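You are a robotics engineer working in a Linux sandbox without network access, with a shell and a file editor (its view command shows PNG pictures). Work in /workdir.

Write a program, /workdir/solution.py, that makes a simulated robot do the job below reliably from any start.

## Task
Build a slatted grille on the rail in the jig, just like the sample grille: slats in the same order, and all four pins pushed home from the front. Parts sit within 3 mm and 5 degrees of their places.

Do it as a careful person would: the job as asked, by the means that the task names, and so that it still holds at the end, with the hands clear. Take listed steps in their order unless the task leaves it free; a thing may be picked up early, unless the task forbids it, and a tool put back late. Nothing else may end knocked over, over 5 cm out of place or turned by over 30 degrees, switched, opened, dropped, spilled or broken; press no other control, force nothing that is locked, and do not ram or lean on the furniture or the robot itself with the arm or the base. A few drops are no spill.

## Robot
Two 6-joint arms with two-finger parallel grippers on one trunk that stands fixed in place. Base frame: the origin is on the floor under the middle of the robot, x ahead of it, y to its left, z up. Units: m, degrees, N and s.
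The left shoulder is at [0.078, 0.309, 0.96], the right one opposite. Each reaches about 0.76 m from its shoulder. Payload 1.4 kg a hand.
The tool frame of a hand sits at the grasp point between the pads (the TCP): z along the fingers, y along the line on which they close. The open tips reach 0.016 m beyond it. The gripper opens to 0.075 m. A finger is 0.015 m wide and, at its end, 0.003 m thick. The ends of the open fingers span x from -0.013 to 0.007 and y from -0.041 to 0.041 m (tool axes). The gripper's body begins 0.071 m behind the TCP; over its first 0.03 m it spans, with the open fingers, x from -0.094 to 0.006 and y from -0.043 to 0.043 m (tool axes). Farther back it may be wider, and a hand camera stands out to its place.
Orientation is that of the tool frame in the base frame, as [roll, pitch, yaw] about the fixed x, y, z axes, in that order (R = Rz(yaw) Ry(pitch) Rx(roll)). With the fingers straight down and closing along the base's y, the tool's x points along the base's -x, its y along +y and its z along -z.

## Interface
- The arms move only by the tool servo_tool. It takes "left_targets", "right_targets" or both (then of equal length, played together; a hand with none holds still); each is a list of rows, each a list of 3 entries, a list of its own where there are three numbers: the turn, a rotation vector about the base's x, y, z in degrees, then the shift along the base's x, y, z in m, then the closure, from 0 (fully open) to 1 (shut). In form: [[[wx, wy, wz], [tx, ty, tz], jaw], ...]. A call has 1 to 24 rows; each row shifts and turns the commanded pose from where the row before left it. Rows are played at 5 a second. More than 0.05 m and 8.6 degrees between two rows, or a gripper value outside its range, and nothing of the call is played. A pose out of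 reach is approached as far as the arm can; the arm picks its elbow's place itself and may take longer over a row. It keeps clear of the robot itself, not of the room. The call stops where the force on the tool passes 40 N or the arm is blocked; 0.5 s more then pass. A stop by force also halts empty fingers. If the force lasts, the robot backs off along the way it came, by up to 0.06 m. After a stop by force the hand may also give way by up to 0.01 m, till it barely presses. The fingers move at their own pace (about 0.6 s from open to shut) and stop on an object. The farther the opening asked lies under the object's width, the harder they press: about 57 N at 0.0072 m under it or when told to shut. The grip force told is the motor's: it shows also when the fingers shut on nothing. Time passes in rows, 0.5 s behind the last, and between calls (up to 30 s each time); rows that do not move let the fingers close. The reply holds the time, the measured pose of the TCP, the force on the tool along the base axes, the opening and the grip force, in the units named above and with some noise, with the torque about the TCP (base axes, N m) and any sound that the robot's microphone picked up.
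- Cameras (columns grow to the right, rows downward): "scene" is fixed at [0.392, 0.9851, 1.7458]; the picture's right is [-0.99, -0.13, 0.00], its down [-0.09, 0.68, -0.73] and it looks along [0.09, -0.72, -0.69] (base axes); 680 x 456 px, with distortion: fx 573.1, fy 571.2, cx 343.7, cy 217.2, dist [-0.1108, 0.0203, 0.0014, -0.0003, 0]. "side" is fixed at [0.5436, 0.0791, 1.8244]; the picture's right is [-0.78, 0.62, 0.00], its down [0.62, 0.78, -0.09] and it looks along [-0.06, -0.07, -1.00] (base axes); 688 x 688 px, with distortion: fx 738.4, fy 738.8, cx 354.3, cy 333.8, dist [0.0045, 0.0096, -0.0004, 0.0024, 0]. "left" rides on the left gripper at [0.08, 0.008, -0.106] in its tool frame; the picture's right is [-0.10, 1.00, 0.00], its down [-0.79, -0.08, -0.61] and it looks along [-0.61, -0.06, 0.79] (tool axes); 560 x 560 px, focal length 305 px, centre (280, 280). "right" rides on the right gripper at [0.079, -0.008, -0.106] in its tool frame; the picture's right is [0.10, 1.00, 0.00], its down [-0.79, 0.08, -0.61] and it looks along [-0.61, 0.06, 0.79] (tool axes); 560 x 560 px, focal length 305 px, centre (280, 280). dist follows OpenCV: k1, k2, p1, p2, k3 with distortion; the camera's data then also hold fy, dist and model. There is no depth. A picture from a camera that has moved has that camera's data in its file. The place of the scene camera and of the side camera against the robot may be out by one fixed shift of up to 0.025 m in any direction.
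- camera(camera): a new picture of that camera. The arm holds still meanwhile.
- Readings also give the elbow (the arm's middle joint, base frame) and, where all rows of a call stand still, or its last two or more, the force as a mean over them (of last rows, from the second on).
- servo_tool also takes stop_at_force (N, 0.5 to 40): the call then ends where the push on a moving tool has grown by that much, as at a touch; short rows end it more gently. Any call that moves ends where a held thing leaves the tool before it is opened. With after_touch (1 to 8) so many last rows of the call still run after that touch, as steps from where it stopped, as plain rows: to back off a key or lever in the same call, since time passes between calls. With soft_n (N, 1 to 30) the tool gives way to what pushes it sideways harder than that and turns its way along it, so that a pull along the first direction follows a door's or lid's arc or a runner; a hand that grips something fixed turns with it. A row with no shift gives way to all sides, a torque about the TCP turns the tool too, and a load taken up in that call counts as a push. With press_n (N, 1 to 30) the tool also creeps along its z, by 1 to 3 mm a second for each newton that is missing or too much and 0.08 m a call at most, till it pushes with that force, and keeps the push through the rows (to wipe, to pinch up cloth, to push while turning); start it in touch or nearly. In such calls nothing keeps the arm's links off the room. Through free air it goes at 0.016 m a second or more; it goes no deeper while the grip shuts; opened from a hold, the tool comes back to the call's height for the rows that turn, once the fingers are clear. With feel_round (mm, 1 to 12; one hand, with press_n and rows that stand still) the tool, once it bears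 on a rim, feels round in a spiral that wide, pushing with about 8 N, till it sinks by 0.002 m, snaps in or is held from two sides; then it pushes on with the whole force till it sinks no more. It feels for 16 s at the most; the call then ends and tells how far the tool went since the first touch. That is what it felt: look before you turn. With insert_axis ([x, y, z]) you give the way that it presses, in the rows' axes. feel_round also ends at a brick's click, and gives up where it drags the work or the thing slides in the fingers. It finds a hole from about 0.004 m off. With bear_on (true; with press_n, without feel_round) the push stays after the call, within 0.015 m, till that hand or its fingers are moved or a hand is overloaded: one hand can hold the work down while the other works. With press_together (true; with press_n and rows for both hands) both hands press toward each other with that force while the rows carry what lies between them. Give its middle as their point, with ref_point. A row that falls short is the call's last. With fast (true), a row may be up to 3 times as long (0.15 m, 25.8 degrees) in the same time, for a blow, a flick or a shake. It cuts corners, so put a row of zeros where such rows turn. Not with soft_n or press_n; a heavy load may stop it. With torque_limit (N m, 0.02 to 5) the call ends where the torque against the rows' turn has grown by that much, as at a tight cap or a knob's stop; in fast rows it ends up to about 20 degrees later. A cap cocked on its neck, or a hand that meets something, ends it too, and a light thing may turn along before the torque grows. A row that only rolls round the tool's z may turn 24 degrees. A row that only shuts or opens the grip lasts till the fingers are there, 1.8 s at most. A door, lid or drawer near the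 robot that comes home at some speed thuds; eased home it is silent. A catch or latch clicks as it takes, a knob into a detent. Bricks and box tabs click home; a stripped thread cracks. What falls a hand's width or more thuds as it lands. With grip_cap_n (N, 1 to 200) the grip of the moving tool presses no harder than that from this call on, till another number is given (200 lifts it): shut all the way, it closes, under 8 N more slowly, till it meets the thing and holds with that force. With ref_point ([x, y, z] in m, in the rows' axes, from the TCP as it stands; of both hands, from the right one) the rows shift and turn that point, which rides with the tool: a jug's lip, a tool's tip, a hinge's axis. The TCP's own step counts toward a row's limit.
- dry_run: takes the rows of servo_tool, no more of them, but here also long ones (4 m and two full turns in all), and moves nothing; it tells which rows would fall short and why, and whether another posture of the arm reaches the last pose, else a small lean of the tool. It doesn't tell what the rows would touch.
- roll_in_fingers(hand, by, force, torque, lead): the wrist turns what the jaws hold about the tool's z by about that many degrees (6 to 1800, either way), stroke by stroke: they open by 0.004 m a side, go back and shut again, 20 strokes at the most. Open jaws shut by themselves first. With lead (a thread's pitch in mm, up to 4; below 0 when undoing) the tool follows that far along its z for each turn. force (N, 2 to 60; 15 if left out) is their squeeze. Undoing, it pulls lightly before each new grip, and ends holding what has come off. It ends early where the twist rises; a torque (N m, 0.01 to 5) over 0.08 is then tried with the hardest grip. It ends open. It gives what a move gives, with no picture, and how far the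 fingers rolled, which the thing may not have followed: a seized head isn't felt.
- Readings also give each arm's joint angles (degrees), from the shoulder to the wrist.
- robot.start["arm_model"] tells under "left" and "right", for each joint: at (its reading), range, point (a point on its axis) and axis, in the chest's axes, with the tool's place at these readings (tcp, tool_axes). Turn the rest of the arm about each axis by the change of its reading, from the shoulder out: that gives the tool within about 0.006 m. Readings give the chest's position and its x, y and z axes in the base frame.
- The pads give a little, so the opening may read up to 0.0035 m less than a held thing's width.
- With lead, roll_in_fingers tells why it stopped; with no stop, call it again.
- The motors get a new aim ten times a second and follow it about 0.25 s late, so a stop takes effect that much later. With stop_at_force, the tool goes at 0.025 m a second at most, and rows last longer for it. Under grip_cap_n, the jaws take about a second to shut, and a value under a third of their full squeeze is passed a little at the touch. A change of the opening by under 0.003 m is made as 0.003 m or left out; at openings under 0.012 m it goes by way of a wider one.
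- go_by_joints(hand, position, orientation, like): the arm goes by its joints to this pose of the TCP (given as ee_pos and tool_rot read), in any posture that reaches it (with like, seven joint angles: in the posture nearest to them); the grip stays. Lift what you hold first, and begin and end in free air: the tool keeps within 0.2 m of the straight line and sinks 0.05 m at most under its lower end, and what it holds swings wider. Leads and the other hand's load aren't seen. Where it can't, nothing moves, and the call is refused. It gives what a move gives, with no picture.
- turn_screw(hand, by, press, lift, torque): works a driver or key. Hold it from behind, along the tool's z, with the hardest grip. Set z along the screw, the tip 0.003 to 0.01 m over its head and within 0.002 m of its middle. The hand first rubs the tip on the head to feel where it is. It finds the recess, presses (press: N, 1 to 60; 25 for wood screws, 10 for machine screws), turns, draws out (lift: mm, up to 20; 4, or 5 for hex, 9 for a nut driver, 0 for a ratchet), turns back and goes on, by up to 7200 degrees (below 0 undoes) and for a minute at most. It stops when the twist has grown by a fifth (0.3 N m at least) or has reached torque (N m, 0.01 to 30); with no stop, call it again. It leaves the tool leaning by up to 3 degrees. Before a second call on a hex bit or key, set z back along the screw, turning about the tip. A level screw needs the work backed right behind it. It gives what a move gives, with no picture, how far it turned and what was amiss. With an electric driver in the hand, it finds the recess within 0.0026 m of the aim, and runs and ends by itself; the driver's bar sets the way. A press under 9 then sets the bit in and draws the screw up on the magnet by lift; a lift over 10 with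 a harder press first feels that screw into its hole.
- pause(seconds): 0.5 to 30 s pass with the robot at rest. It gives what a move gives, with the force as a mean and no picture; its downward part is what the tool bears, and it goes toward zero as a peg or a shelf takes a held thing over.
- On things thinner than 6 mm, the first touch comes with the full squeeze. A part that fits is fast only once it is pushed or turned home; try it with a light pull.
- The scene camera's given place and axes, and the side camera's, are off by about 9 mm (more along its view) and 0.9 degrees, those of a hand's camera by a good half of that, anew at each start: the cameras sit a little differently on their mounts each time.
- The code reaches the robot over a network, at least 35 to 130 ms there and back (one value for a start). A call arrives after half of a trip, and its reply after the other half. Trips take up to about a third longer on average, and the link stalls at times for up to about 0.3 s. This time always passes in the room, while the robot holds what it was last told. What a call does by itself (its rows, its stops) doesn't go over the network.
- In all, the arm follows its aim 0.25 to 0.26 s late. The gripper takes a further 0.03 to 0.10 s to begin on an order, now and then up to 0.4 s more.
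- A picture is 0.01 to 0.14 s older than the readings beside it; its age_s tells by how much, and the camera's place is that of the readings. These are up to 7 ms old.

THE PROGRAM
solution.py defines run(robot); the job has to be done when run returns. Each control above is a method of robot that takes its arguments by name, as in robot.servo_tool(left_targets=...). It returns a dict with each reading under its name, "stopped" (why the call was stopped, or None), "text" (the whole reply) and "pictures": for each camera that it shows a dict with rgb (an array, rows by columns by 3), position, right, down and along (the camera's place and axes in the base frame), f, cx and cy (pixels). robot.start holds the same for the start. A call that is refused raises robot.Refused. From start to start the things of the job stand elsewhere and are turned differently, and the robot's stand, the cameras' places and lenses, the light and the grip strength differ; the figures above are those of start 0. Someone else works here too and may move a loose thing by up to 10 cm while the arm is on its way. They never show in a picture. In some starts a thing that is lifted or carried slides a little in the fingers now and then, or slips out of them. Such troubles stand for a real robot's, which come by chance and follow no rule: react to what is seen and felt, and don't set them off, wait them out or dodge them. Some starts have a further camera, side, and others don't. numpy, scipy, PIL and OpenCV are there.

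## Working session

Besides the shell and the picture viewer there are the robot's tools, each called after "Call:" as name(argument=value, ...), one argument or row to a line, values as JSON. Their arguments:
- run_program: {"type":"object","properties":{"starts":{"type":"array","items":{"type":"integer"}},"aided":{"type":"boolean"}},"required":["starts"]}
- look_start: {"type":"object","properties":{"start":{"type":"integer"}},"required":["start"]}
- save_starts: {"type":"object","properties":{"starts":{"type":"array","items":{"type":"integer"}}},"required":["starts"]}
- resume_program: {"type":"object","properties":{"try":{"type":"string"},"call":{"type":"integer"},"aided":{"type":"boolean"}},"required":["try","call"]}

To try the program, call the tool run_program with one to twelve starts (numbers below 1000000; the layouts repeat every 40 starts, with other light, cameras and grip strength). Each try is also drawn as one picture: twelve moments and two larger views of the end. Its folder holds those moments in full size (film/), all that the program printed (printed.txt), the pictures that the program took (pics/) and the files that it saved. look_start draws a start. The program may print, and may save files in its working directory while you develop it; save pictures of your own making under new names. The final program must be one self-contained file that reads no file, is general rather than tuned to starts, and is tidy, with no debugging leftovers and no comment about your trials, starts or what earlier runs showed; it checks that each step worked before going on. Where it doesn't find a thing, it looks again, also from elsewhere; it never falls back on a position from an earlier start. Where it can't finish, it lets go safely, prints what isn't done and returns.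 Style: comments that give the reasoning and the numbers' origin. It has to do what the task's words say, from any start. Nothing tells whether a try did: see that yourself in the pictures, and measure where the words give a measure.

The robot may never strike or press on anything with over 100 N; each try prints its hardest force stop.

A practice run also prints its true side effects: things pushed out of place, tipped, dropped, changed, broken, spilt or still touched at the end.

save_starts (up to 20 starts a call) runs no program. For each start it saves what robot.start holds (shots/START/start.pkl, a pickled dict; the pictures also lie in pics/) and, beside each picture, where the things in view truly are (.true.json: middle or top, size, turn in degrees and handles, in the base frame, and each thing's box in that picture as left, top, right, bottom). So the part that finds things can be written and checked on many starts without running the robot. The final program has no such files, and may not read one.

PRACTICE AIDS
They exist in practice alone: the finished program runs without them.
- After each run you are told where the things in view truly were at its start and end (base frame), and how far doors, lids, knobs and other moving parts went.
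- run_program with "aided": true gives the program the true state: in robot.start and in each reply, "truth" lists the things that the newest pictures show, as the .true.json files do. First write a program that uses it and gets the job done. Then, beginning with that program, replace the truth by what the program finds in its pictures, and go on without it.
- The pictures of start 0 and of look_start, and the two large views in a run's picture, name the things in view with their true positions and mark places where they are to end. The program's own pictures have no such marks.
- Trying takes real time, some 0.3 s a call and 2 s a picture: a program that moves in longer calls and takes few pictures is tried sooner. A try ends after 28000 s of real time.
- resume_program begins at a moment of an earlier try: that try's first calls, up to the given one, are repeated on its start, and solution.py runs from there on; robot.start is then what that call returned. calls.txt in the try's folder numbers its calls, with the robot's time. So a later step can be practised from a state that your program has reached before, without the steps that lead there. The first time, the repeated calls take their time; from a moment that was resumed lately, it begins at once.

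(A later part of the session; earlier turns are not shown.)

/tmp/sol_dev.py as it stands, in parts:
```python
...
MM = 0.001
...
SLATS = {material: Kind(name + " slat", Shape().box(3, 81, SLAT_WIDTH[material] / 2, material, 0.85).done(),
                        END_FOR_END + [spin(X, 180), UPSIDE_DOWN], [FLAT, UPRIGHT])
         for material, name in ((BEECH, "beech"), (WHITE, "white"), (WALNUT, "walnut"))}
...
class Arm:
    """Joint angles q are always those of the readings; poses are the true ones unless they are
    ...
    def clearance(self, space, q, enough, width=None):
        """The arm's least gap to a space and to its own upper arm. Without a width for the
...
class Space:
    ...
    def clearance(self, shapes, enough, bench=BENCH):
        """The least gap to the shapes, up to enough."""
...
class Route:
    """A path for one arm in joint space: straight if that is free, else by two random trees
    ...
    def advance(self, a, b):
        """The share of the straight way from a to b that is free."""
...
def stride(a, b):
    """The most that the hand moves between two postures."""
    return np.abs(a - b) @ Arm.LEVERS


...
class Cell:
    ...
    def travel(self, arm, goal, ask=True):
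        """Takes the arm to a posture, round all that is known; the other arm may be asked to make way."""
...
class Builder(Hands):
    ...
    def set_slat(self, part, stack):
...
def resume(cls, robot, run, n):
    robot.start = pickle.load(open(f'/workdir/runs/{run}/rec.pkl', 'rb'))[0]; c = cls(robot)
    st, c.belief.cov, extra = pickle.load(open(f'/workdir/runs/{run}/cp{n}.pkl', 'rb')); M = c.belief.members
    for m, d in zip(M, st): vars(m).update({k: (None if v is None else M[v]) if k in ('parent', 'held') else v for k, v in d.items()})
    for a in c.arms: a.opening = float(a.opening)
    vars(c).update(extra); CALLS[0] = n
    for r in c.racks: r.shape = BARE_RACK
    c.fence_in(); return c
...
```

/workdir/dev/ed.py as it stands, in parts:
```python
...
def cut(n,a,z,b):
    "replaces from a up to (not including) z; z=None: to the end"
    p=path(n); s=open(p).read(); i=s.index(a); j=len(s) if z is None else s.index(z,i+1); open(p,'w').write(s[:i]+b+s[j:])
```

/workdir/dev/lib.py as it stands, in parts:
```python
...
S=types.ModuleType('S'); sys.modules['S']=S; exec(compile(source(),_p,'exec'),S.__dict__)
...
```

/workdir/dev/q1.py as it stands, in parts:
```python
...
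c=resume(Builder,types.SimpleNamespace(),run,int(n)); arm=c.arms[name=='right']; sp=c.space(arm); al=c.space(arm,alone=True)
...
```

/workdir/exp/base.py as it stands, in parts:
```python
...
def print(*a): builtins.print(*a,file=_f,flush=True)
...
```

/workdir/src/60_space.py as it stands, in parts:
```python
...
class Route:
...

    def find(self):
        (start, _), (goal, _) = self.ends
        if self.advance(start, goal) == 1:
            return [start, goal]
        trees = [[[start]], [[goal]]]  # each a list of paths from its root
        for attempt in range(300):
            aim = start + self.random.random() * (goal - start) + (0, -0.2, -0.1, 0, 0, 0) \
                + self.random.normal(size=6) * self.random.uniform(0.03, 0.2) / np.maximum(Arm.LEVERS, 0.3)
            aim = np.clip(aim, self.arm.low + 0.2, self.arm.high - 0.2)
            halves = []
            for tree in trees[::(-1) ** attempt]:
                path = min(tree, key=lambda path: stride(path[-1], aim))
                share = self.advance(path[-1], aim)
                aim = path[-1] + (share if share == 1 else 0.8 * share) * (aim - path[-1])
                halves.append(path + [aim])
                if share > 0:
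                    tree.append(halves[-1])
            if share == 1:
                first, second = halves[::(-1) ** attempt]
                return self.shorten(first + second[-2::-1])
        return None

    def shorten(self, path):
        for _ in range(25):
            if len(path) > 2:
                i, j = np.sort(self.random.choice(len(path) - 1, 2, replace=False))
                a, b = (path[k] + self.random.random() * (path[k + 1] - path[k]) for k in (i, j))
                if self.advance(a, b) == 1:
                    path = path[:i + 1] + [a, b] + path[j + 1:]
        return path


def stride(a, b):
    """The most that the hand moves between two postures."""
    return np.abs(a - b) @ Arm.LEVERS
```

```bash
cd /workdir && cat src/80_grasp.py dev/dbg.py dev/dry.py dev/q1.py exp/t4.py dev/lib.py build.py lg
```

```text
# ----------------------------------------------------------------------------
# Grasps
# ----------------------------------------------------------------------------

class Grasp:
    """A hold on a part, in the part's frame. The hand comes along the way, tilted about the line
    on which it closes, until its leading corner is at the depth past the part's origin."""

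    def __init__(self, kind, way, closing, depth, along, tilt):
        turn = np.transpose([np.cross(closing, way), closing, way]) @ rot(Y * tilt * DEG)
        pad = turn @ (0, 0, 9 * MM)
        sideways = Y * along * MM - pad + way * (pad @ way)
        self.tool = pose(sideways + way * (depth - (TIP @ turn.T @ way).max()), turn)
        self.way, self.span = way, 2 * abs(kind.half @ closing)
        self.cost = (tilt / 40) ** 2 + abs(along) / 80


def bar_grasps(kind, ways, closings, alongs, tilts):
    """The tips go 4 mm past a slat's far face, and 18 mm onto anything deeper."""
    return [Grasp(kind, way, closing, min(abs(kind.half @ way) + 4 * MM, 18 * MM - abs(kind.half @ way)), *rest)
            for way, closing, *rest in itertools.product(ways, closings, alongs, tilts)]


@functools.cache
def fitting_grasps(kind):
    """Grasps from the grille's front, where the hand has room all the way down between the stiles."""
    if kind is PIN:
        return [Grasp(kind, -Z, Y, -1.5 * MM, 0, tilt) for tilt in range(-45, 46, 5)]
    alongs = range(-30, 31, 10) if kind is STILE else (-12, 0, 12)
    return bar_grasps(kind, [X], [Z, -Z], alongs, range(-45, 46, 15))


@functools.cache
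def passing_grasps(kind):
    """Grasps that leave a bar's middle free for the other hand."""
    alongs, tilts = (-80, -62, -45, 45, 62, 80), range(-50, 51, 10)
    alongs = [along for along in alongs if abs(along) * MM < kind.half[1] - 0.015]
    return bar_grasps(kind, [X], [Z, -Z], alongs, tilts) + bar_grasps(kind, [Z, -Z], [X], alongs, tilts)


@functools.cache
def meeting_places():
    """Poses of a part between the arms; about one in a hundred suits a given pair of grasps."""
    random, count = np.random.default_rng(0), 60000
    return poses(random.uniform((0.26, -0.13, BENCH + 0.06), (0.48, 0.13, BENCH + 0.34), (count, 3)),
                 Rotation.random(count, random).as_rotvec())


class Hands(Survey):
    """Picks parts up and passes them from hand to hand."""

    HOVER = 30 * MM   # from where a hand goes straight in, and to where it comes straight out
    SPARE = 16 * MM   # how much wider than a part the fingers open

    def strain(self, arm, q):
        """A cost for postures that reach across the robot or come near the joints' ends;
        infinite beyond the room kept there."""
        room = arm.room(q)
        cost = (2 * self.ROOM / np.maximum(room, self.ROOM)) ** 2 + (q[..., 0] / (60 * DEG)) ** 4
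        return np.where(room > self.ROOM, cost, np.inf)

    def fittings(self, part, stations, arms, grasps=None):
        """Ways to hold a part so that it can be led through the stations: (cost, arm, grasp,
        the stations turned to suit)."""
        grasps = grasps or fitting_grasps(part.kind)
        turned_stations = np.array(stations)[None] @ part.kind.same[:, None]
        found = []
        for arm in arms:
            space = self.space(arm, alone=True, without=[part])
            for grasp in grasps:
                postures = arm.solve(self.jig.place() @ turned_stations @ grasp.tool)
                costs = grasp.cost + self.strain(arm, postures).max(1)
                for i in cheapest(costs):
                    if all(arm.clearance(space, q, 2 * MM, grasp.span + 4 * MM) > MM for q in postures[i]):
                        found.append((costs[i], arm, grasp, turned_stations[i]))
                        break
        return sorted(found, key=lambda entry: entry[0])

    def picks(self, part, arm, grasps, skews=((0, 0, 0),), most=1):
        """Ways to pick a part up: (cost, arm, grasp, the tool's pose on the part, the opening).
        A skewed hand (degrees about the part's axes) turns the part to its pads as it shuts."""
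        T, space = part.place(), self.space(arm, alone=True, without=[part])
        below = part.parent if part.parent in self.racks + [self.block] else None
        floor = at(below.place(), below.shape.corners)[:, 2].max() if below else at(T, part.shape.corners)[:, 2].min()
        options = [(grasp, same, skew) for grasp in grasps for same in part.kind.same
                   if (T @ same)[2, :3] @ grasp.way < -0.6 for skew in skews]
        if not options:
            return []
        holds = np.array([same @ grasp.tool for grasp, same, _ in options])
        turns = np.array([skew for _, _, skew in options]) * DEG
        pivots = holds[:, :3, 3] * Y
        tools = T @ poses(pivots, turns) @ poses(-pivots, np.zeros(3)) @ holds
        spans = np.array([grasp.span for grasp, _, _ in options])
        openings = np.minimum(spans + self.SPARE + 0.04 * np.linalg.norm(turns, axis=1), FULL_OPENING)
        lowest = carried(tools, TIP)[..., 2].min(1) - np.abs(tools[:, 2, 1]) * (openings / 2 + 2 * MM)
        tools[:, 2, 3] += np.maximum(0, floor + MM - lowest)
        postures = arm.solve(np.stack([tools, shifted(tools, Z * self.HOVER)], 1))
        costs = [grasp.cost for grasp, _, _ in options] + self.strain(arm, postures).max(1) \
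            + 14 * np.linalg.norm(turns, axis=1)
        free = (i for i in cheapest(costs)[:300]
                if arm.clearance(space, postures[i, 0], MM, openings[i]) > 0.5 * MM
                and space.clearance(arm.shapes(postures[i, 0], 0)[2:-1], 0.008) >= 0.008
                and arm.clearance(space, postures[i, 1], 0.008, openings[i]) >= 0.008)
        return [(costs[i], arm, options[i][0], inv(T) @ tools[i], openings[i]) for i in itertools.islice(free, most)]

    def meeting(self, part, giver, held, grasp, then):
        """Where the giver, holding the part with its tool at held, can offer it to the other
        hand's grasp: low over the clear bench before the jig, and near the posture that the taker
        goes to then. Gives a cost and the part's pose, or None."""
        taker, opening = self.other(giver), grasp.span + self.SPARE
        hands = Space(hand_shapes(held, 2 * abs(part.kind.half @ held[:3, 1]) + self.SPARE))
        if hands.clearance(hand_shapes(grasp.tool, opening), 0.012, bench=-1) < 0.012:
            return None
        places = meeting_places()
        costs = 10 * (places[:, 2, 3] - BENCH + np.abs(places[:, 0, 3] - self.jig.place()[0, 3] + 0.13))
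        postures = []
        for arm, tool, away, near in ((giver, held, held[:3, 2], giver.q), (taker, grasp.tool, grasp.way, then)):
            likely = arm.room(arm.angles(places @ tool)) > self.ROOM
            places, costs, postures = places[likely], costs[likely], [q[likely] for q in postures]
            postures.append(arm.solve(places[:, None] @ np.array([tool, shifted(tool, -away * self.HOVER)])))
            costs += self.strain(arm, postures[-1]).max(1) + stride(postures[-1][:, 0], near)
        space = self.space(giver, alone=True, without=[part])
        for i in cheapest(costs)[:150]:
            if space.clearance([(part.shape, places[i])], 0.02) >= 0.02 and all(
                    arm.clearance(space, q, 0.02, opening) >= 0.02
                    for arm, own in zip((giver, taker), postures) for q in own[i]):
                mine, yours = ([arm.shapes(q, opening) for q in own[i]] for arm, own in zip((giver, taker), postures))
                if all(Space(a).clearance(b, gap) >= gap for a, b, gap in (
                        (mine[0], yours[1], 0.012), (mine[1], yours[0], 0.012),
                        (mine[0], yours[0][4:], 0.03), (mine[0][4:], yours[0], 0.03))):
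                    return costs[i], places[i]
        return None

    def handings(self, part, giver, held, takes):
        """Ways to pass a part on into one of the takes, each a (cost, grasp, posture to go on to)."""
        for (cost, grasp, then), same in itertools.product(takes, part.kind.same):
            found = self.meeting(part, giver, inv(same) @ held, grasp, then)
            if found:
                yield cost + found[0], same, grasp, found[1]

    # --- acting

    def clasp(self, arm, part):
        """Shuts the hand on a part, which turns flat to the pads. Tells whether it is there."""
        self.grip(arm, 0)
        T = inv(arm.place()) @ part.place()
        face = unit(T[1, :3] * (1, 1, 0)) if part.kind is PIN else max((X, -X, Z, -Z), key=lambda v: T[1, :3] @ v)
        if abs(arm.width + MM - 2 * norm(part.kind.half * face)) > 3.2 * MM:
            return False
        nearest = at(T, at(inv(T), TIP.mean(0)) * (Z if part.kind is PIN else Y))
        turn = rotvec(Rotation.align_vectors([Y], [T[:3, :3] @ face])[0].as_matrix())
        T = shifted(turned(T, turn, nearest), -Y * nearest)
        arm.held = part.put(arm.place() @ T, doubt((1.5, 0.3, 1.5), (1.5, 1.5, 1), inv(T)), arm)
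        return True

    def confirm(self, shot, part, slack):
        """Tells whether the shot shows the part, where it was believed to be or within the slack."""
        if shot.agreement[part] > 0.8:
            return True
        self.freeze(shot, without=[part])
        T, scan = part.place(), Scan([shot])
        twists = self.random.multivariate_normal(np.zeros(6), slack, 600)
        tries = T @ poses(twists[:, :3], twists[:, 3:])
        starts = [T, *tries[np.argsort(-scan.outlined(part.shape, tries, 3 * MM))[:4]]]
        T, agreement, _ = max((polish([shot], part.kind, T, slack / 4) for T in starts), key=lambda fit: fit[1])
        log("  confirm", part.kind.name, round(shot.agreement[part], 2), round(agreement, 2), mmdeg(twist_between(part.place(), T)))  #DBG
        if agreement > max(0.5, shot.agreement[part]):
            part.put(T, slack / 16, part.parent)
            self.learn(shot)
        return shot.agreement[part] > 0.5

    def check_hold(self, arm, *watchers):
        """Measures afresh how the part sits in the fingers, where it may have slid or turned."""
        part = arm.held
        if arm.width > 2.5 * MM:
            slack = doubt((2, 0.2, 2), (0.5, 2, 0.5), inv(part.state))
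            part.loosen(slack)
            if any([self.confirm(self.look(eye), part, 9 * slack) for eye in (*watchers, arm)]):
                return
        self.lose(part)

    def lose(self, part):
        for arm in self.arms:
            if arm.held is part:
                arm.held = None
        part.put(part.place(), doubt(0, 0)).known = False
        raise Trouble(f"the {part.kind.name} is not where it was")

    def pick(self, part, arm, tool, opening):
        arm.opening = opening
        self.make_way(arm, [arm.solve(part.place() @ tool)])
        self.travel(arm, arm.solve(shifted(part.place() @ tool, Z * self.HOVER)))
        slack = doubt((2, 2, 0.2), (0.5, 0.5, 1), level(part.place()))
        part.loosen(slack)
        if not self.confirm(self.look(arm), part, 4 * slack):
            self.lose(part)
        self.reach(arm, part.place() @ tool)
        caught = self.clasp(arm, part)
        if not caught:
            self.grip(arm, opening)
        self.glide(arm, shifted(arm.aim(), Z * self.HOVER), 5 * MM)
        if not caught:
            self.lose(part)
        self.check_hold(arm)

    def hand_over(self, part, grasp, place):
        giver = part.parent
        taker, opening = self.other(giver), grasp.span + self.SPARE
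        before = shifted(grasp.tool, -grasp.way * self.HOVER)
        self.park(taker)
        self.travel(giver, giver.solve(place @ inv(part.state)))
        taker.opening = opening
        self.travel(taker, taker.solve(part.place() @ before))
        self.settle(taker, part.place() @ before)
        self.check_hold(giver, taker)
        self.reach(taker, part.place() @ grasp.tool)
        if not self.clasp(taker, part):
            self.grip(taker, opening)
            self.glide(taker, part.place() @ before)
            raise Trouble(f"the {taker.name} hand missed the {part.kind.name}")
        self.let_go(giver, self.SPARE)
        self.check_hold(taker)

    def let_go(self, arm, spare, way=None):
        """Opens the fingers by the spare width and draws the hand back."""
        arm.held = None
        self.grip(arm, arm.width + spare)
        self.glide(arm, shifted(arm.aim(), -(arm.aim()[:3, 2] if way is None else way) * self.HOVER), 6 * MM)

    def take_up(self, part, fittings):
        """Picks the part up in a fitting grasp, or else in one from which it can be passed on."""
        options = [(cost + pick[0], *pick[1:]) for cost, arm, grasp, _ in fittings
                   for pick in self.picks(part, arm, [grasp])]
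        skews = [(0, 0, 0)] if part.parent else [(0, y, z) for y in range(-30, 31, 10) for z in range(-30, 31, 15)]
        if not options and part.kind is not PIN:
            picks = [pick for arm in self.arms for pick in self.picks(part, arm, passing_grasps(part.kind), skews, 12)]
            options = list(itertools.islice(
                (pick for pick in sorted(picks, key=lambda pick: pick[0])
                 if any(self.handings(part, pick[1], pick[2].tool, self.takes(fittings, pick[1])[:8]))), 1))
        if not options:
            raise Trouble(f"no way to pick up the {part.kind.name}")
        cost, arm, grasp, tool, opening = min(options, key=lambda option: option[0])
        log("PICK", part.kind.name, arm.name, round(cost, 1), mmdeg(twist_between(np.eye(4), tool)), (arm.solve(part.place() @ tool) / DEG).round())  #DBG
        self.pick(part, arm, tool, opening)

    def fetch(self, part, stations):
        """Gets the part into a hand that can lead it through the stations."""
        fittings = self.fittings(part, stations, self.arms)
        if part.parent not in self.arms:
            self.take_up(part, fittings)
        for _ in range(3):
            arm = part.parent
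            usual, same = min(itertools.product(fitting_grasps(part.kind), part.kind.same),
                              key=lambda pair: apart(inv(part.state @ pair[1]), pair[0].tool))
            part.rename(same)
            actual = copy.copy(usual)
            actual.tool = inv(part.state)
            if actual.tool[:3, 1] @ usual.tool[:3, 1] > 0.9 and norm((actual.tool - usual.tool)[:3, 3]) < 0.015:
                for _, _, _, turned_stations in self.fittings(part, stations, [arm], [actual]):
                    return part.rename(inv(turned_stations[0]) @ stations[0])
            self.pass_on(part, self.takes(fittings, arm))
        raise Trouble(f"no good hold on the {part.kind.name}")

    def takes(self, fittings, giver):
        return [(cost, grasp, arm.solve(self.jig.place() @ stations[0] @ grasp.tool))
                for cost, arm, grasp, stations in fittings if arm is not giver]

    def pass_on(self, part, takes):
        """Hands the part over into one of the takes, or else into a grasp to hand it back from."""
        giver = part.parent
        others = [(grasp.cost, grasp, Arm.EASY) for grasp in passing_grasps(part.kind) if grasp.cost < 1.2]
        for choice in (takes, others):
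            options = list(itertools.islice(self.handings(part, giver, inv(part.state), choice), 8))
            if options:
                cost, same, grasp, place = min(options, key=lambda option: option[0])
                part.rename(same)
                log("PASS", round(cost, 1), place[:3, 3].round(2), place[:3, 1].round(1), grasp.tool[:3, 2].round(1), round(grasp.tool[1, 3] / MM), (giver.solve(place @ inv(part.state)) / DEG).round(), (self.other(giver).solve(place @ grasp.tool) / DEG).round())  #DBG
                return self.hand_over(part, grasp, place)
        raise Trouble(f"no way to pass the {part.kind.name} to the other hand")


def cheapest(costs):
    """The numbers of the finite costs, from the least up."""
    return np.argsort(costs)[:np.isfinite(costs).sum()]


# ---- development helpers
import pickle, time, os, traceback
np.set_printoptions(precision=4, suppress=True, linewidth=200)
_LOG = [None]; CALLS = [0]; _T0 = time.time()
def log(*a):
    if _LOG[0] is None: _LOG[0] = open('out.txt', 'w')
    print(f'[{CALLS[0]}]', *a, file=_LOG[0], flush=True)
def mmdeg(t): return np.r_[t[:3] / MM, t[3:] / DEG].round(1)
def log_move(c, arm, n):
    r = c.reply; T = arm.read_pose(r)
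    log(' mv', arm.name[0], n, f"t={r['time_s']:.0f}", 'err', ((T - arm.command)[:3, 3] / MM).round(1), 'J', ((arm.q - arm.angles(arm.command)) / DEG * 100).round().astype(int),
        'F', r[arm.name + '_wrist_force'], 'w', round(arm.width / MM, 1), r[arm.name + '_grasp_force'], r['stopped'] or '', [l[:150] for l in r['text'].splitlines() if not l.startswith(('time_s', 'left_', 'right_', 'chest')) and 'joints allow' not in l] or '')
def draw(shot, name):
    E, off, _, tr = shot.debug; sc = 2
    im = cv2.resize(np.ascontiguousarray(np.asarray(shot.raw, np.uint8)[:, :, ::-1]), None, fx=sc, fy=sc, interpolation=cv2.INTER_CUBIC)
    for u, t in zip(E.pixel + off[:, None] * E.across, tr):
        cv2.circle(im, tuple(int(k) for k in np.clip(((u + .5) * sc - .5) * 16, -1e6, 1e6).round()), 14, (0, 255, 0) if t > .4 else (255, 0, 255), -1, cv2.LINE_AA, 4)
    cv2.imwrite(name, im[::-1, ::-1], [cv2.IMWRITE_JPEG_QUALITY, 80])
def log_shot(c, shot, fit):
    nm = lambda t: ''.join(w[:2] for w in t.kind.name.split()) if hasattr(t, 'kind') else 'F'
    new = shot.place(); ch = fit.change; fit.undo(); old = shot.place(); fit.apply(ch); F = pose([0, 0, .15])
    log(' pic', shot.arm.name[0], 'cam', mmdeg(twist_between(old @ F, new @ F)), ' '.join(f'{nm(t)}:{shot.agreement[t]:.2f}' for t in shot.seen if shot.seen[t] > 3))
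    draw(shot, f'o{CALLS[0]:04d}.jpg')
class Counted:
    def __init__(s, robot): s.robot = robot; s.start = robot.start; s.Refused = robot.Refused; s.rec = []
    def __getattr__(s, name):
        def call(**k):
            CALLS[0] += 1; r = getattr(s.robot, name)(**k)
            s.rec.append((CALLS[0], name, k, {a: ({n: {x: y for x, y in p.items() if x != 'rgb'} for n, p in b.items()} if a == 'pictures' else b) for a, b in r.items()}))
            if r.get('truth'): s.truth = r['truth']
            return r
        return call
def checkpoint(c, tag):
    "what resume() needs; the parents are kept as numbers"
    M = c.belief.members; num = lambda m: None if m is None else M.index(m)
    st = [{k: (num(v) if k in ('parent', 'held') else v) for k, v in vars(m).items() if k not in ('belief', 'kind', 'shape')} for m in M]
    extra = {k: v for k, v in vars(c).items() if k in ('order', 'done')}
    pickle.dump((st, c.belief.cov, extra), open(f'cp{CALLS[0]}.pkl', 'wb')); log('CHECKPOINT', tag)
def resume(cls, robot, run, n):
    robot.start = pickle.load(open(f'/workdir/runs/{run}/rec.pkl', 'rb'))[0]; c = cls(robot)
    st, c.belief.cov, extra = pickle.load(open(f'/workdir/runs/{run}/cp{n}.pkl', 'rb')); M = c.belief.members
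    for m, d in zip(M, st): vars(m).update({k: (None if v is None else M[v]) if k in ('parent', 'held') else v for k, v in d.items()})
    for a in c.arms: a.opening = float(a.opening)
    vars(c).update(extra); CALLS[0] = n
    for r in c.racks: r.shape = BARE_RACK
    c.fence_in(); return c
def dev(main):
    def run(robot):
        robot = Counted(robot)
        try: main(robot)
        except Exception: log(traceback.format_exc()); print(traceback.format_exc()[-120:])
        log('real', round(time.time() - _T0), 'cpu', round(time.process_time()))
        pickle.dump((robot.start, robot.rec), open('rec.pkl', 'wb'))
    return run
def check(c, truth):
    "compare with the true places (after removing the common shift)"
    D = []
    for t in truth:
        k = [b for b in c.bodies() if b.kind.name.split()[-1] == t['name'].split()[-1] and ('slat' not in t['name'] or b.kind.name == t['name'])]
        D.append(min([b.place()[:3, 3] - t['centre'] for b in k] or [np.ones(3)], key=norm))
    D = np.array(D)[:, :2]; m = np.median(D, 0)
    return (m / MM).round(1), [(t['name'], (d / MM).round()) for t, d in zip(truth, D - m) if norm(d) > 6 * MM]
# plans the whole job on the true layouts with a perfect robot and no pictures
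from lib import *
from S import *
import summ,time
class Bot:
    Refused=RuntimeError
    def __init__(s,n): s.start=pickle.load(open(f'/workdir/shots/{n}/start.pkl','rb'))
class Seen(dict):
    def __missing__(s,k): return 1.
class Dry(S.Builder):
    rows=0
    def play(s,arm,postures,opening=None,**k):
        if opening is not None: arm.width=arm.opening=opening
        arm.q=postures[-1]; arm.command=arm.as_read(arm.q); s.rows+=len(postures)+4; return True
    def look(s,arm): sh=types.SimpleNamespace(agreement=Seen(),seen=Seen(),arm=arm); s.rows+=10; return sh
    def clasp(s,arm,part):
        T=inv(arm.place())@part.place(); face=X if part.kind is PIN else max((X,Z),key=lambda v:abs(T[1,:3]@v)); g=s.grip
        s.grip=lambda a,o:g(a,2*part.kind.half@face-MM); r=super().clasp(arm,part); del s.grip; return r
def make(n):
    c=Dry(Bot(n)); th=summ.truth(n); b=min(t['centre'] for t in th if t['name']=='white slat'); o=np.array([b[0],b[1]+.27,.74]); d=doubt(0,0)
    for f,p in zip(c.fixtures,[(.19,0,0),(.39,.2,0),(.095,.27,0),(.095,-.27,0),(.265,.27,0)]): f.put(pose(o+p),d)
    c.sample.state=c.sample.state@spin(Z,-12)
    for r in c.racks: r.shape=BARE_RACK
    c.fence_in()
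    for t in th:
        if 'stile' in t['name']: c.missing(STILE)[0].put(pose(t['centre'])@spin(Z,t['yaw'])@FLAT,d)
        if 'top' in t['name']: c.missing(RAIL)[0].put(pose(t['centre'])@spin(Z,t['yaw']+90),d)
    for p in c.missing(STILE): p.put(pose(o+(-.0,0,.009))@FLAT,d)
    for p in c.missing(RAIL): p.put(pose(o+(.3,-.2,.016)),d)
    for k,p in enumerate(c.parts[3:14]):
        r=c.racks[k>4]; p.put(r.place()@pose((SLOTS[k if k<5 else k-5]*MM,0,.008+p.kind.half[2])),d,r)
    for y,p in zip(SOCKETS,c.parts[14:]): p.put(c.block.place()@pose((0,y*MM,.021)),d,c.block)
    return c
def job(c):
    for side,p in zip((1,-1),c.parts): yield p,c.stile_stations(side),stile_place(side)
    h=80
    for k in (8,3,12,4,9,5,10,6,13,7,11):
        p=c.parts[k]; w=p.kind.half[2]/MM; yield p,c.slat_stations(p,h),up(np.eye(4),h+w); h+=2*w
    yield c.parts[2],c.rail_stations(),RAIL_PLACE
    for p,(hh,side) in zip(c.parts[14:],itertools.product((69,270),(1,-1))): yield p,c.pin_stations(side,hh),pin_place(side,hh)
if __name__=='__main__':
  for n in map(int,sys.argv[1:]):
    os.makedirs(f'/tmp/dry/{n}',exist_ok=True); os.chdir(f'/tmp/dry/{n}'); S._LOG[0]=None; c=make(n); out=[]; t=time.time()
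    for p,st,place in job(c):
        try: c.bring(p,st); out.append(p.parent.name[0])
        except Trouble as e: out.append(f'[{e}]')
        for a in c.arms: a.held=None; c.play(a,[a.parked])
        p.put(c.jig.place()@place,doubt(0,0),c.jig)
    print(n,c.jig.place()[:2,3],''.join(out),round(time.time()-t),'s',c.rows//5,flush=True)
# examines a failed route: q1.py run
from lib import *
from S import *
import re
os.chdir('/tmp'); run=sys.argv[1]
n,tag=re.findall(r"\[(\d+)\] CHECKPOINT (\('noway.*)",open(f'/workdir/runs/{run}/out.txt').read())[int(sys.argv[2]) if len(sys.argv)>2 else 0]; _,name,goal=eval(tag); goal=np.array(goal)
c=resume(Builder,types.SimpleNamespace(),run,int(n)); arm=c.arms[name=='right']; sp=c.space(arm); al=c.space(arm,alone=True)
for q in (arm.q,goal): print((q/DEG).round(), round(arm.clearance(sp,q,.06)*1e3,1),[int(sp.clearance([s],.06)*1e3) for s in arm.shapes(q,arm.width)],[int(al.clearance([s],.06)*1e3) for s in arm.shapes(q,arm.width)])
print('other',(c.other(arm).q/DEG).round())
for s in (sp,al):
    R=Route(arm,s,arm.q,goal,c.random); out=[]
    for i in range(8):
        t=time.time(); p=R.find(); out.append((p and len(p),round(time.time()-t,1)))
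    print(out)
def run(robot):
    c=resume(Builder, robot, '020_start17', 152)
    stack=RAIL_TOP+SLAT_WIDTH[c.order[0]]
    for m in c.order[1:]:
        p=next(p for p in c.parts if p.kind is SLATS[m] and not p.built)
        c.set_slat(p,stack); stack+=SLAT_WIDTH[m]; checkpoint(c,'slat')
    c.set_rail(c.parts[2]); checkpoint(c,'rail')
    for p,(h,side) in zip(c.parts[14:],itertools.product((270,69),(1,-1))):
        c.set_pin(p,side,h); checkpoint(c,'pin')
import glob,types,numpy as np,cv2,pickle,os,sys
def source(): return ''.join(open(f).read() for f in sorted(glob.glob('/workdir/src/*.py')))+open('/workdir/dev/dbg.py').read()
_p=f'/tmp/sol_dev.py'; open(_p,'w').write(source())
S=types.ModuleType('S'); sys.modules['S']=S; exec(compile(source(),_p,'exec'),S.__dict__)
def tile(ims,cols,out='/workdir/dev/a.png'):
    ims=list(ims)
    while len(ims)%cols: ims.append(np.zeros_like(ims[0]))
    cv2.imwrite(out,np.vstack([np.hstack(ims[i:i+cols]) for i in range(0,len(ims),cols)]))
class Done(Exception): pass
class Replay:
    "hands out a run's pictures in order, whatever is asked"
    Refused=RuntimeError
    def __init__(s,run):
        s.dir='/workdir/runs/'+run; s.start,s.rec=pickle.load(open(s.dir+'/rec.pkl','rb')); s.i=0
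        F=sorted((f for f in glob.glob(s.dir+'/pics/*.png') if '/000_' not in f),key=lambda f:int(os.path.basename(f).split('_')[0])); s.files=dict(zip([r[0] for r in s.rec if r[1]=='camera'][::-1],F[::-1]))
        d='/tmp/rp/'+run; os.makedirs(d,exist_ok=True); os.chdir(d); S._LOG[0]=None
    def shots(s,c,first=0,last=10**9):
        for n,name,k,r in s.rec:
            if not first<n<=last: continue
            S.CALLS[0]=n
            if name=='camera':
                cam=k['camera']; s.now={'pictures':{cam:dict(r['pictures'][cam],rgb=cv2.imread(s.files[n])[:,:,::-1])}}
                yield c.shoot(c.arms[cam=='right'])
            else: c.take(r)
    def camera(s,camera): return s.now
def wire(shot,scene,sc=3,col=(0,255,0)):
    im=cv2.resize(np.ascontiguousarray(np.asarray(shot.raw,np.uint8)[:,:,::-1]),None,fx=sc,fy=sc,interpolation=cv2.INTER_CUBIC)
    im=(255*(im/255.)**.7).astype(np.uint8)
    for sh,T in scene:
        for so in sh.solids:
            p=S.at(T,so.probes); p=p[p[:,2]>.02]
            for u in shot.project(p): cv2.circle(im,tuple(int(k) for k in np.clip(((u+.5)*sc-.5)*16,-1e6,1e6)),20,col,-1,cv2.LINE_AA,4)
    return im
def crop(im,u,h):
    im=np.pad(im,((h,h),(h,h),(0,0))); x,y=np.clip(np.int_(u),0,im.shape[0]-2*h); return im[y:y+2*h,x:x+2*h][::-1,::-1]
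#!/usr/bin/env python3
# build.py            -> development build (logs, overlays)
# build.py final      -> tidy build
# build.py exp/x.py   -> development build with an experiment's run()
import glob,sys
src=''.join(open(f).read() for f in sorted(glob.glob('/workdir/src/*.py')))
arg=sys.argv[1] if len(sys.argv)>1 else None
if arg=='final': src=''.join(l for l in src.splitlines(True) if '#DBG' not in l)
else: src+=open('/workdir/dev/dbg.py').read()+(open(arg).read() if arg else '')+'\nrun = dev(run)\n'
open('/workdir/solution.py','w').write(src); compile(src,'solution.py','exec')
#!/bin/bash
# short log of a run
grep -vE " mv | pic |settle|  opt |\] part |\] spot |^ +[~^]+$|CHECKPOINT|view " runs/$1*/out.txt -h | cut -c1-${2:-150}
```

```bash
cd /workdir && tail -40 runs/023*/out.txt | cut -c1-220; ./py dev/q1.py 023_start17
```

```text
[156]   settle [1.  2.1 0.6]
[157]  mv l 9 t=324 err [-0.5 -0.1 -0.5] J [-21   6   6  -9  45 -32] F [-1.0, -0.4, 0.5] w 22.2 0.0  
[157]   settle [-0.2  0.4 -0.5]
[158]  mv l 1 t=325 err [ 0.6 -0.3 -0.5] J [-19   9   0 -25  37 -13] F [-1.6, 0.2, -0.8] w 4.8 55.7  
[159]  mv l 7 t=327 err [-3.   0.2 -4.8] J [-21  57  29  -9  39  -2] F [-0.9, 0.5, -2.5] w 4.8 55.7  
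[160]  pic l cam [ 0.4 -2.3 -0.1  0.1  0.  -0. ] F:0.99 F:1.00 ji:0.97 sagr:0.92 ra:0.90 pibl:0.99 tora:0.95 besl:0.97 besl:1.00 besl:0.89 besl:1.00 besl:0.99 pi:0.98 pi:0.84
[160] PASS 7.1 [0.32 0.12 0.93] [ 1.   0.1 -0. ] [1. 0. 0.] -12 [-26. -74.  80.  71.  -0. -34.] [ 46. -60. 124. -54.  51. -99.]
[161]  mv r 24 t=335 err [ 2.1  0.5 -3.5] J [ -9  64 -11 -44   1 -24] F [3.4, 2.9, 0.9] w 17.0 0.0  
[162]  mv r 18 t=340 err [-0.5 -0.6 -1.8] J [  5 -30  64 -44 -24 -37] F [-3.6, 1.9, -6.2] w 17.0 0.0  
[163]  mv l 15 t=344 err [-1.   0.2 -3.4] J [-15  37  22  -5  27 -20] F [-1.5, 2.8, -2.7] w 4.8 56.1  
[163] CHECKPOINT ('noway', 'right', [0.7288, -1.0915, 2.2396, -0.9781, 0.9652, -1.7384])
[163] Traceback (most recent call last):
  File "solution.py", line 2240, in run
    try: main(robot)
         ~~~~^^^^^^^
  File "solution.py", line 2258, in run
    c.set_slat(p,stack); stack+=SLAT_WIDTH[m]; checkpoint(c,'slat')
    ~~~~~~~~~~^^^^^^^^^
  File "solution.py", line 2115, in set_slat
    self.bring(part, [place(top + 40, top + 71, -4), place(low, top), place(stack + 7.5, stack + 7.5)],
    ~~~~~~~~~~^^^^^^^^^^^^^^^^^^^^^^^^^^^^^^^^^^^^^^^^^^^^^^^^^^^^^^^^^^^^^^^^^^^^^^^^^^^^^^^^^^^^^^^^^
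               [(0, y, top + z) for y in (-78, 78) for z in (0, 25)])
               ^^^^^^^^^^^^^^^^^^^^^^^^^^^^^^^^^^^^^^^^^^^^^^^^^^^^^^
  File "solution.py", line 2038, in bring
    self.fetch(part, stations)
    ~~~~~~~~~~^^^^^^^^^^^^^^^^
  File "solution.py", line 1964, in fetch
    self.pass_on(part, self.takes(fittings, arm))
    ~~~~~~~~~~~~^^^^^^^^^^^^^^^^^^^^^^^^^^^^^^^^^
  File "solution.py", line 1981, in pass_on
    return self.hand_over(part, grasp, place)
           ~~~~~~~~~~~~~~^^^^^^^^^^^^^^^^^^^^
  File "solution.py", line 1916, in hand_over
    self.travel(taker, taker.solve(part.place() @ before))
    ~~~~~~~~~~~^^^^^^^^^^^^^^^^^^^^^^^^^^^^^^^^^^^^^^^^^^^
  File "solution.py", line 1352, in travel
    raise Trouble(f"no free way for the {arm.name} arm")
<run_path>.Trouble: no free way for the right arm

[163] real 28 cpu 6
[ -15. -115.   96.   75.   -0.   -0.] 60.0 [60, 60, 60, 60, 60, 60, 60] [60, 60, 60, 60, 60, 60, 60]
[  42.  -63.  128.  -56.   55. -100.] 20.0 [20, 20, 60, 37, 50, 60, 60] [60, 60, 60, 37, 50, 60, 60]
other [-26. -73.  81.  70.   0. -35.]
[(7, 0.3), (10, 0.3), (10, 0.7), (7, 0.7), (6, 0.4), (13, 0.3), (9, 0.4), (12, 0.5)]
[(11, 0.4), (7, 0.2), (11, 0.2), (8, 0.2), (12, 0.3), (9, 0.2), (9, 0.4), (8, 0.2)]
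```

```bash
cd /workdir && sed -i 's/for i in range(8)/for i in range(int(os.environ.get("N",8)))/' dev/q1.py && N=40 ./py dev/q1.py 023_start17 | tail -2; sed -n 1335,1353p solution.py; cat py
```

```text
[(7, 0.3), (10, 0.3), (10, 0.7), (7, 0.7), (6, 0.4), (13, 0.3), (9, 0.4), (12, 0.5), (11, 0.4), (9, 0.3), (8, 0.7), (10, 0.5), (7, 0.4), (11, 0.5), (10, 0.4), (6, 0.3), (7, 0.5), (5, 0.3), (9, 0.5), (12, 0.4), (8, 0.3), (8, 0.3), (10, 0.6), (8, 0.6), (13, 0.6), (10, 0.3), (8, 0.3), (10, 0.3), (7, 0.4), (10, 0.5), (7, 0.5), (13, 0.4), (6, 0.4), (8, 0.3), (10, 0.4), (11, 0.4), (9, 0.4), (8, 0.3), (10, 0.5), (8, 0.4)]
[(11, 0.4), (8, 0.3), (10, 0.3), (11, 0.3), (9, 0.3), (8, 0.3), (10, 0.3), (9, 0.3), (8, 0.2), (9, 0.3), (7, 0.4), (12, 0.5), (7, 0.3), (7, 0.2), (10, 0.2), (7, 0.4), (8, 0.2), (9, 0.2), (9, 0.2), (17, 0.4), (8, 0.2), (7, 0.3), (7, 0.2), (7, 0.3), (11, 0.3), (13, 0.1), (10, 0.4), (9, 0.3), (5, 0.3), (8, 0.3), (8, 0.2), (11, 0.4), (7, 0.3), (9, 0.3), (9, 0.3), (6, 0.3), (12, 0.4), (10, 0.2), (10, 0.2), (10, 0.2)]

    def travel(self, arm, goal, ask=True):
        """Takes the arm to a posture, round all that is known; the other arm may be asked to make way."""
        ask = ask and not self.other(arm).held
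        for attempt in range(1 + ask):
            space = self.space(arm)
            free = arm.clearance(space, goal, 3 * MM) > min(
                2 * MM, arm.clearance(self.space(arm, alone=True), goal, 3 * MM) - MM)
            path = Route(arm, space, arm.q, goal, self.random).find() if free else None
            if path:
                arm.droop = arm.lean = np.zeros(6)
                if not self.play(arm, self.paced(arm, path[1:])) or stride(arm.q, goal) > 0.05:
                    raise Trouble(f"the {arm.name} arm was stopped on its way")
                return
            if attempt < ask:
                self.park(self.other(arm))
        checkpoint(self, ("noway", arm.name, goal.round(4).tolist()))  #DBG
        raise Trouble(f"no free way for the {arm.name} arm")

#!/bin/bash
PYTHONPATH=/workdir/dev:$PYTHONPATH exec python3 "$@"
```

```bash
cd /workdir && cat >> dev/q1.py <<'E'
print(arm.clearance(sp,goal,.003),arm.clearance(al,goal,.003))
c.play=lambda a,p:print('played',len(p)) or True
try: c.travel(arm,goal)
except Exception as e: print(e)
E
N=1 ./py dev/q1.py 023_start17 | tail -4; python3 -V; python3 -c "import numpy; print(numpy.__version__)"; cat runs/023*/printed.txt; ls runs/023*
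```

```text
[(10, 0.2)]
0.003 0.003
played 25
the right arm was stopped on its way
Python 3.13.15
2.3.5
2, in travel
    raise Trouble(f"no free way for the {arm.name} arm")
<run_path>.Trouble: no free way for the right arm

calls.txt
cp163.pkl
film
film.png
o0154.jpg
o0160.jpg
out.txt
pics
printed.txt
rec.pkl
solution.py
```

```bash
cd /workdir && cat >> dev/lib.py <<'E'
class Again(Replay):
    "hands out all of a run's replies in order"
    def next(s):
        if s.i>=len(s.rec): raise Done
        n,name,k,r=s.rec[s.i]; s.i+=1; S.CALLS[0]=n
        if name=='camera': cam=k['camera']; return {'pictures':{cam:dict(r['pictures'][cam],rgb=cv2.imread(s.files[n])[:,:,::-1])}}
        return r
    def camera(s,**k): return s.next()
    def servo_tool(s,**k): return s.next()
E
cat > dev/q2.py <<'E'
from lib import *
from S import *
R=Again('023_start17'); c=resume(Builder,R,'020_start17',152)
old=Route.find
def find(s):
    st=copy.deepcopy(s.random.bit_generator.state); t=time.time(); p=old(s); print('find',p and len(p),round(time.time()-t,1),[round(g*1e3,1) for _,g in s.ends])
    if not p:
        print([bool(old(s)) for _ in range(3)])
    return p
Route.find=find
p=next(p for p in c.parts if p.kind is SLATS[c.order[1]] and not p.built)
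c.set_slat(p,93)
E
./py dev/q2.py 2>&1 | tail -30 | cut -c1-200
```

```text
find 2 0.0 [np.float64(32.8), np.float64(13.1)]
find 18 1.3 [np.float64(4.6), 60.0]
find 8 0.3 [np.float64(9.0), np.float64(20.8)]
find None 1.3 [60.0, np.float64(20.0)]
[True, True, True]
Traceback (most recent call last):
  File "/workdir/dev/q2.py", line 12, in <module>
    c.set_slat(p,93)
    ~~~~~~~~~~^^^^^^
  File "/tmp/sol_dev.py", line 2115, in set_slat
    self.bring(part, [place(top + 40, top + 71, -4), place(low, top), place(stack + 7.5, stack + 7.5)],
    ~~~~~~~~~~^^^^^^^^^^^^^^^^^^^^^^^^^^^^^^^^^^^^^^^^^^^^^^^^^^^^^^^^^^^^^^^^^^^^^^^^^^^^^^^^^^^^^^^^^
  File "/tmp/sol_dev.py", line 2038, in bring
    self.fetch(part, stations)
    ~~~~~~~~~~^^^^^^^^^^^^^^^^
  File "/tmp/sol_dev.py", line 1964, in fetch
    self.pass_on(part, self.takes(fittings, arm))
    ~~~~~~~~~~~~^^^^^^^^^^^^^^^^^^^^^^^^^^^^^^^^^
  File "/tmp/sol_dev.py", line 1981, in pass_on
    return self.hand_over(part, grasp, place)
           ~~~~~~~~~~~~~~^^^^^^^^^^^^^^^^^^^^
  File "/tmp/sol_dev.py", line 1916, in hand_over
    self.travel(taker, taker.solve(part.place() @ before))
    ~~~~~~~~~~~^^^^^^^^^^^^^^^^^^^^^^^^^^^^^^^^^^^^^^^^^^^
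  File "/tmp/sol_dev.py", line 1352, in travel
    raise Trouble(f"no free way for the {arm.name} arm")
S.Trouble: no free way for the right arm
```

```bash
cd /workdir && cat > /tmp/e.py <<'E'
from ed import *
cut('60','    def find(self):','def stride(a, b):','''    def find(self):
        """The shorter of two paths, or None. Trees that don't meet soon seldom do, so they
        are begun afresh."""
        (start, _), (goal, _) = self.ends
        if self.advance(start, goal) == 1:
            return [start, goal]
        paths = itertools.islice(filter(None, (self.grow(start, goal) for _ in range(20))), 2)
        return min(map(self.shorten, paths), key=lambda path: stride(np.diff(path, axis=0), 0).sum(), default=None)

    def grow(self, start, goal):
        trees = [[[start]], [[goal]]]  # each a list of paths from its root
        for attempt in range(150):
            aim = start + self.random.random() * (goal - start) + (0, -0.2, -0.1, 0, 0, 0) \\
                + self.random.normal(size=6) * self.random.uniform(0.03, 0.2) / np.maximum(Arm.LEVERS, 0.3)
            aim = np.clip(aim, self.arm.low + 0.2, self.arm.high - 0.2)
            halves = []
            for tree in trees[::(-1) ** attempt]:
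                path = min(tree, key=lambda path: stride(path[-1], aim))
                share = self.advance(path[-1], aim)
                aim = path[-1] + (share if share == 1 else 0.7 * share) * (aim - path[-1])
                halves.append(path + [aim])
                if stride(path[-1], aim) > 5 * MM:
                    tree.append(halves[-1])
            if share == 1:
                first, second = halves[::(-1) ** attempt]
                return first + second[-2::-1]
        return None

    def shorten(self, path):
        for _ in range(30):
            marks = np.r_[0, np.cumsum(stride(np.diff(path, axis=0), 0))]
            cuts = np.sort(np.clip(self.random.uniform(-0.15, 1.15, 2), 0, 1)) * marks[-1]
            a, b = np.transpose([np.interp(cuts, marks, angles) for angles in np.transpose(path)])
            if np.any((marks > cuts[0]) & (marks < cuts[1])) and self.advance(a, b) == 1:
                path = [*np.compress(marks < cuts[0], path, 0), a, b, *np.compress(marks > cuts[1], path, 0)]
        return path


''')
E
cat dev/ed.py; ./py /tmp/e.py && N=8 ./py dev/q1.py 023_start17 | tail -5;  N=8 ./py dev/q1.py 022_start17 | tail -5; ./build.py exp/t4.py
```

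```text
import glob
def path(n): return glob.glob(f'/workdir/src/{n}*.py')[0] if n[0].isdigit() else '/workdir/'+n
def sub(n,a,b):
    p=path(n); s=open(p).read(); assert s.count(a)>=1,('missing',n,a[:70]); open(p,'w').write(s.replace(a,b))
def cut(n,a,z,b):
    "replaces from a up to (not including) z; z=None: to the end"
    p=path(n); s=open(p).read(); i=s.index(a); j=len(s) if z is None else s.index(z,i+1); open(p,'w').write(s[:i]+b+s[j:])
[(5, 1.0), (5, 0.9), (5, 0.8), (13, 1.0), (4, 0.9), (3, 0.9), (5, 0.7), (6, 0.7)]
[(4, 0.7), (7, 0.5), (5, 0.5), (13, 0.6), (9, 0.8), (3, 0.6), (8, 0.8), (5, 0.8)]
0.003 0.003
played 28
the right arm was stopped on its wayTraceback (most recent call last):
  File "/workdir/dev/q1.py", line 6, in <module>
    n,tag=re.findall(r"\[(\d+)\] CHECKPOINT (\('noway.*)",open(f'/workdir/runs/{run}/out.txt').read())[int(sys.argv[2]) if len(sys.argv)>2 else 0]; _,name,goal=eval(tag); goal=np.array(goal)
          ~~~~~~~~~~~~~~~~~~~~~~~~~~~~~~~~~~~~~~~~~~~~~~~~~~~~~~~~~~~~~~~~~~~~~~~~~~~~~~~~~~~~~~~~~~~~^^^^^^^^^^^^^^^^^^^^^^^^^^^^^^^^^^^^^^^^^^^^
IndexError: list index out of range
```

Call:
resume_program(
  try="020_start17",
  call=152,
  aided=true,
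)

```text
start 17: the program ran to its end; ended at 1298 s after 476 calls; force stops 0; side effects: none; picture: runs/024_start17/film.png
truly, at the start (base frame, m): grille stile middle [0.304, 0.042, 0.749], turned -12.0 degrees; grille stile middle [0.415, -0.002, 0.749], turned -1.0 degrees; white slat middle [0.305, -0.25, 0.754], turned -90.0 degrees; beech slat middle [0.305, 0.29, 0.758], turned -90.0 degrees; walnut slat middle [0.457, -0.25, 0.754], turned -90.0 degrees; beech slat middle [0.343, 0.29, 0.758], turned -90.0 degrees; white slat middle [0.343, -0.25, 0.754], turned -90.0 degrees; beech slat middle [0.381, 0.29, 0.758], turned -90.0 degrees; white slat middle [0.381, -0.25, 0.754], turned -90.0 degrees; beech slat middle [0.419, 0.29, 0.758], turned -90.0 degrees; walnut slat middle [0.495, -0.25, 0.754], turned -90.0 degrees; beech slat middle [0.457, 0.29, 0.758], turned -90.0 degrees; white slat middle [0.419, -0.25, 0.754], turned -90.0 degrees; top grille rail middle [0.709, -0.12, 0.756], turned -62.0 degrees; walnut pin middle [0.57, 0.358, 0.757], turned -90.0 degrees; walnut pin middle [0.57, 0.313, 0.757], turned -90.0 degrees
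truly, at the end (base frame, m): grille stile middle [0.495, -0.067, 0.909], turned 90.0 degrees; grille stile middle [0.495, 0.107, 0.909], turned -90.0 degrees; white slat middle [0.495, 0.021, 0.892], turned -90.0 degrees; beech slat middle [0.495, 0.02, 0.974], turned 90.0 degrees; walnut slat middle [0.495, 0.021, 0.859], turned -90.0 degrees; beech slat middle [0.495, 0.02, 0.941], turned -90.0 degrees; white slat middle [0.495, 0.02, 0.991], turned -90.0 degrees; beech slat middle [0.495, 0.019, 0.876], turned -90.0 degrees; white slat middle [0.495, 0.019, 0.826], turned 90.0 degrees; beech slat middle [0.495, 0.019, 0.908], turned -90.0 degrees; walnut slat middle [0.495, 0.02, 0.958], turned -90.0 degrees; beech slat middle [0.495, 0.019, 0.843], turned -90.0 degrees; white slat middle [0.495, 0.02, 0.925], turned -90.0 degrees; top grille rail middle [0.709, -0.12, 0.756], turned -62.0 degrees; walnut pin middle [0.57, 0.358, 0.757], turned -90.0 degrees; walnut pin middle [0.57, 0.313, 0.757], turned -90.0 degrees
take_up
    raise Trouble(f"no way to pick up the {part.kind.name}")
<run_path>.Trouble: no way to pick up the top rail
```

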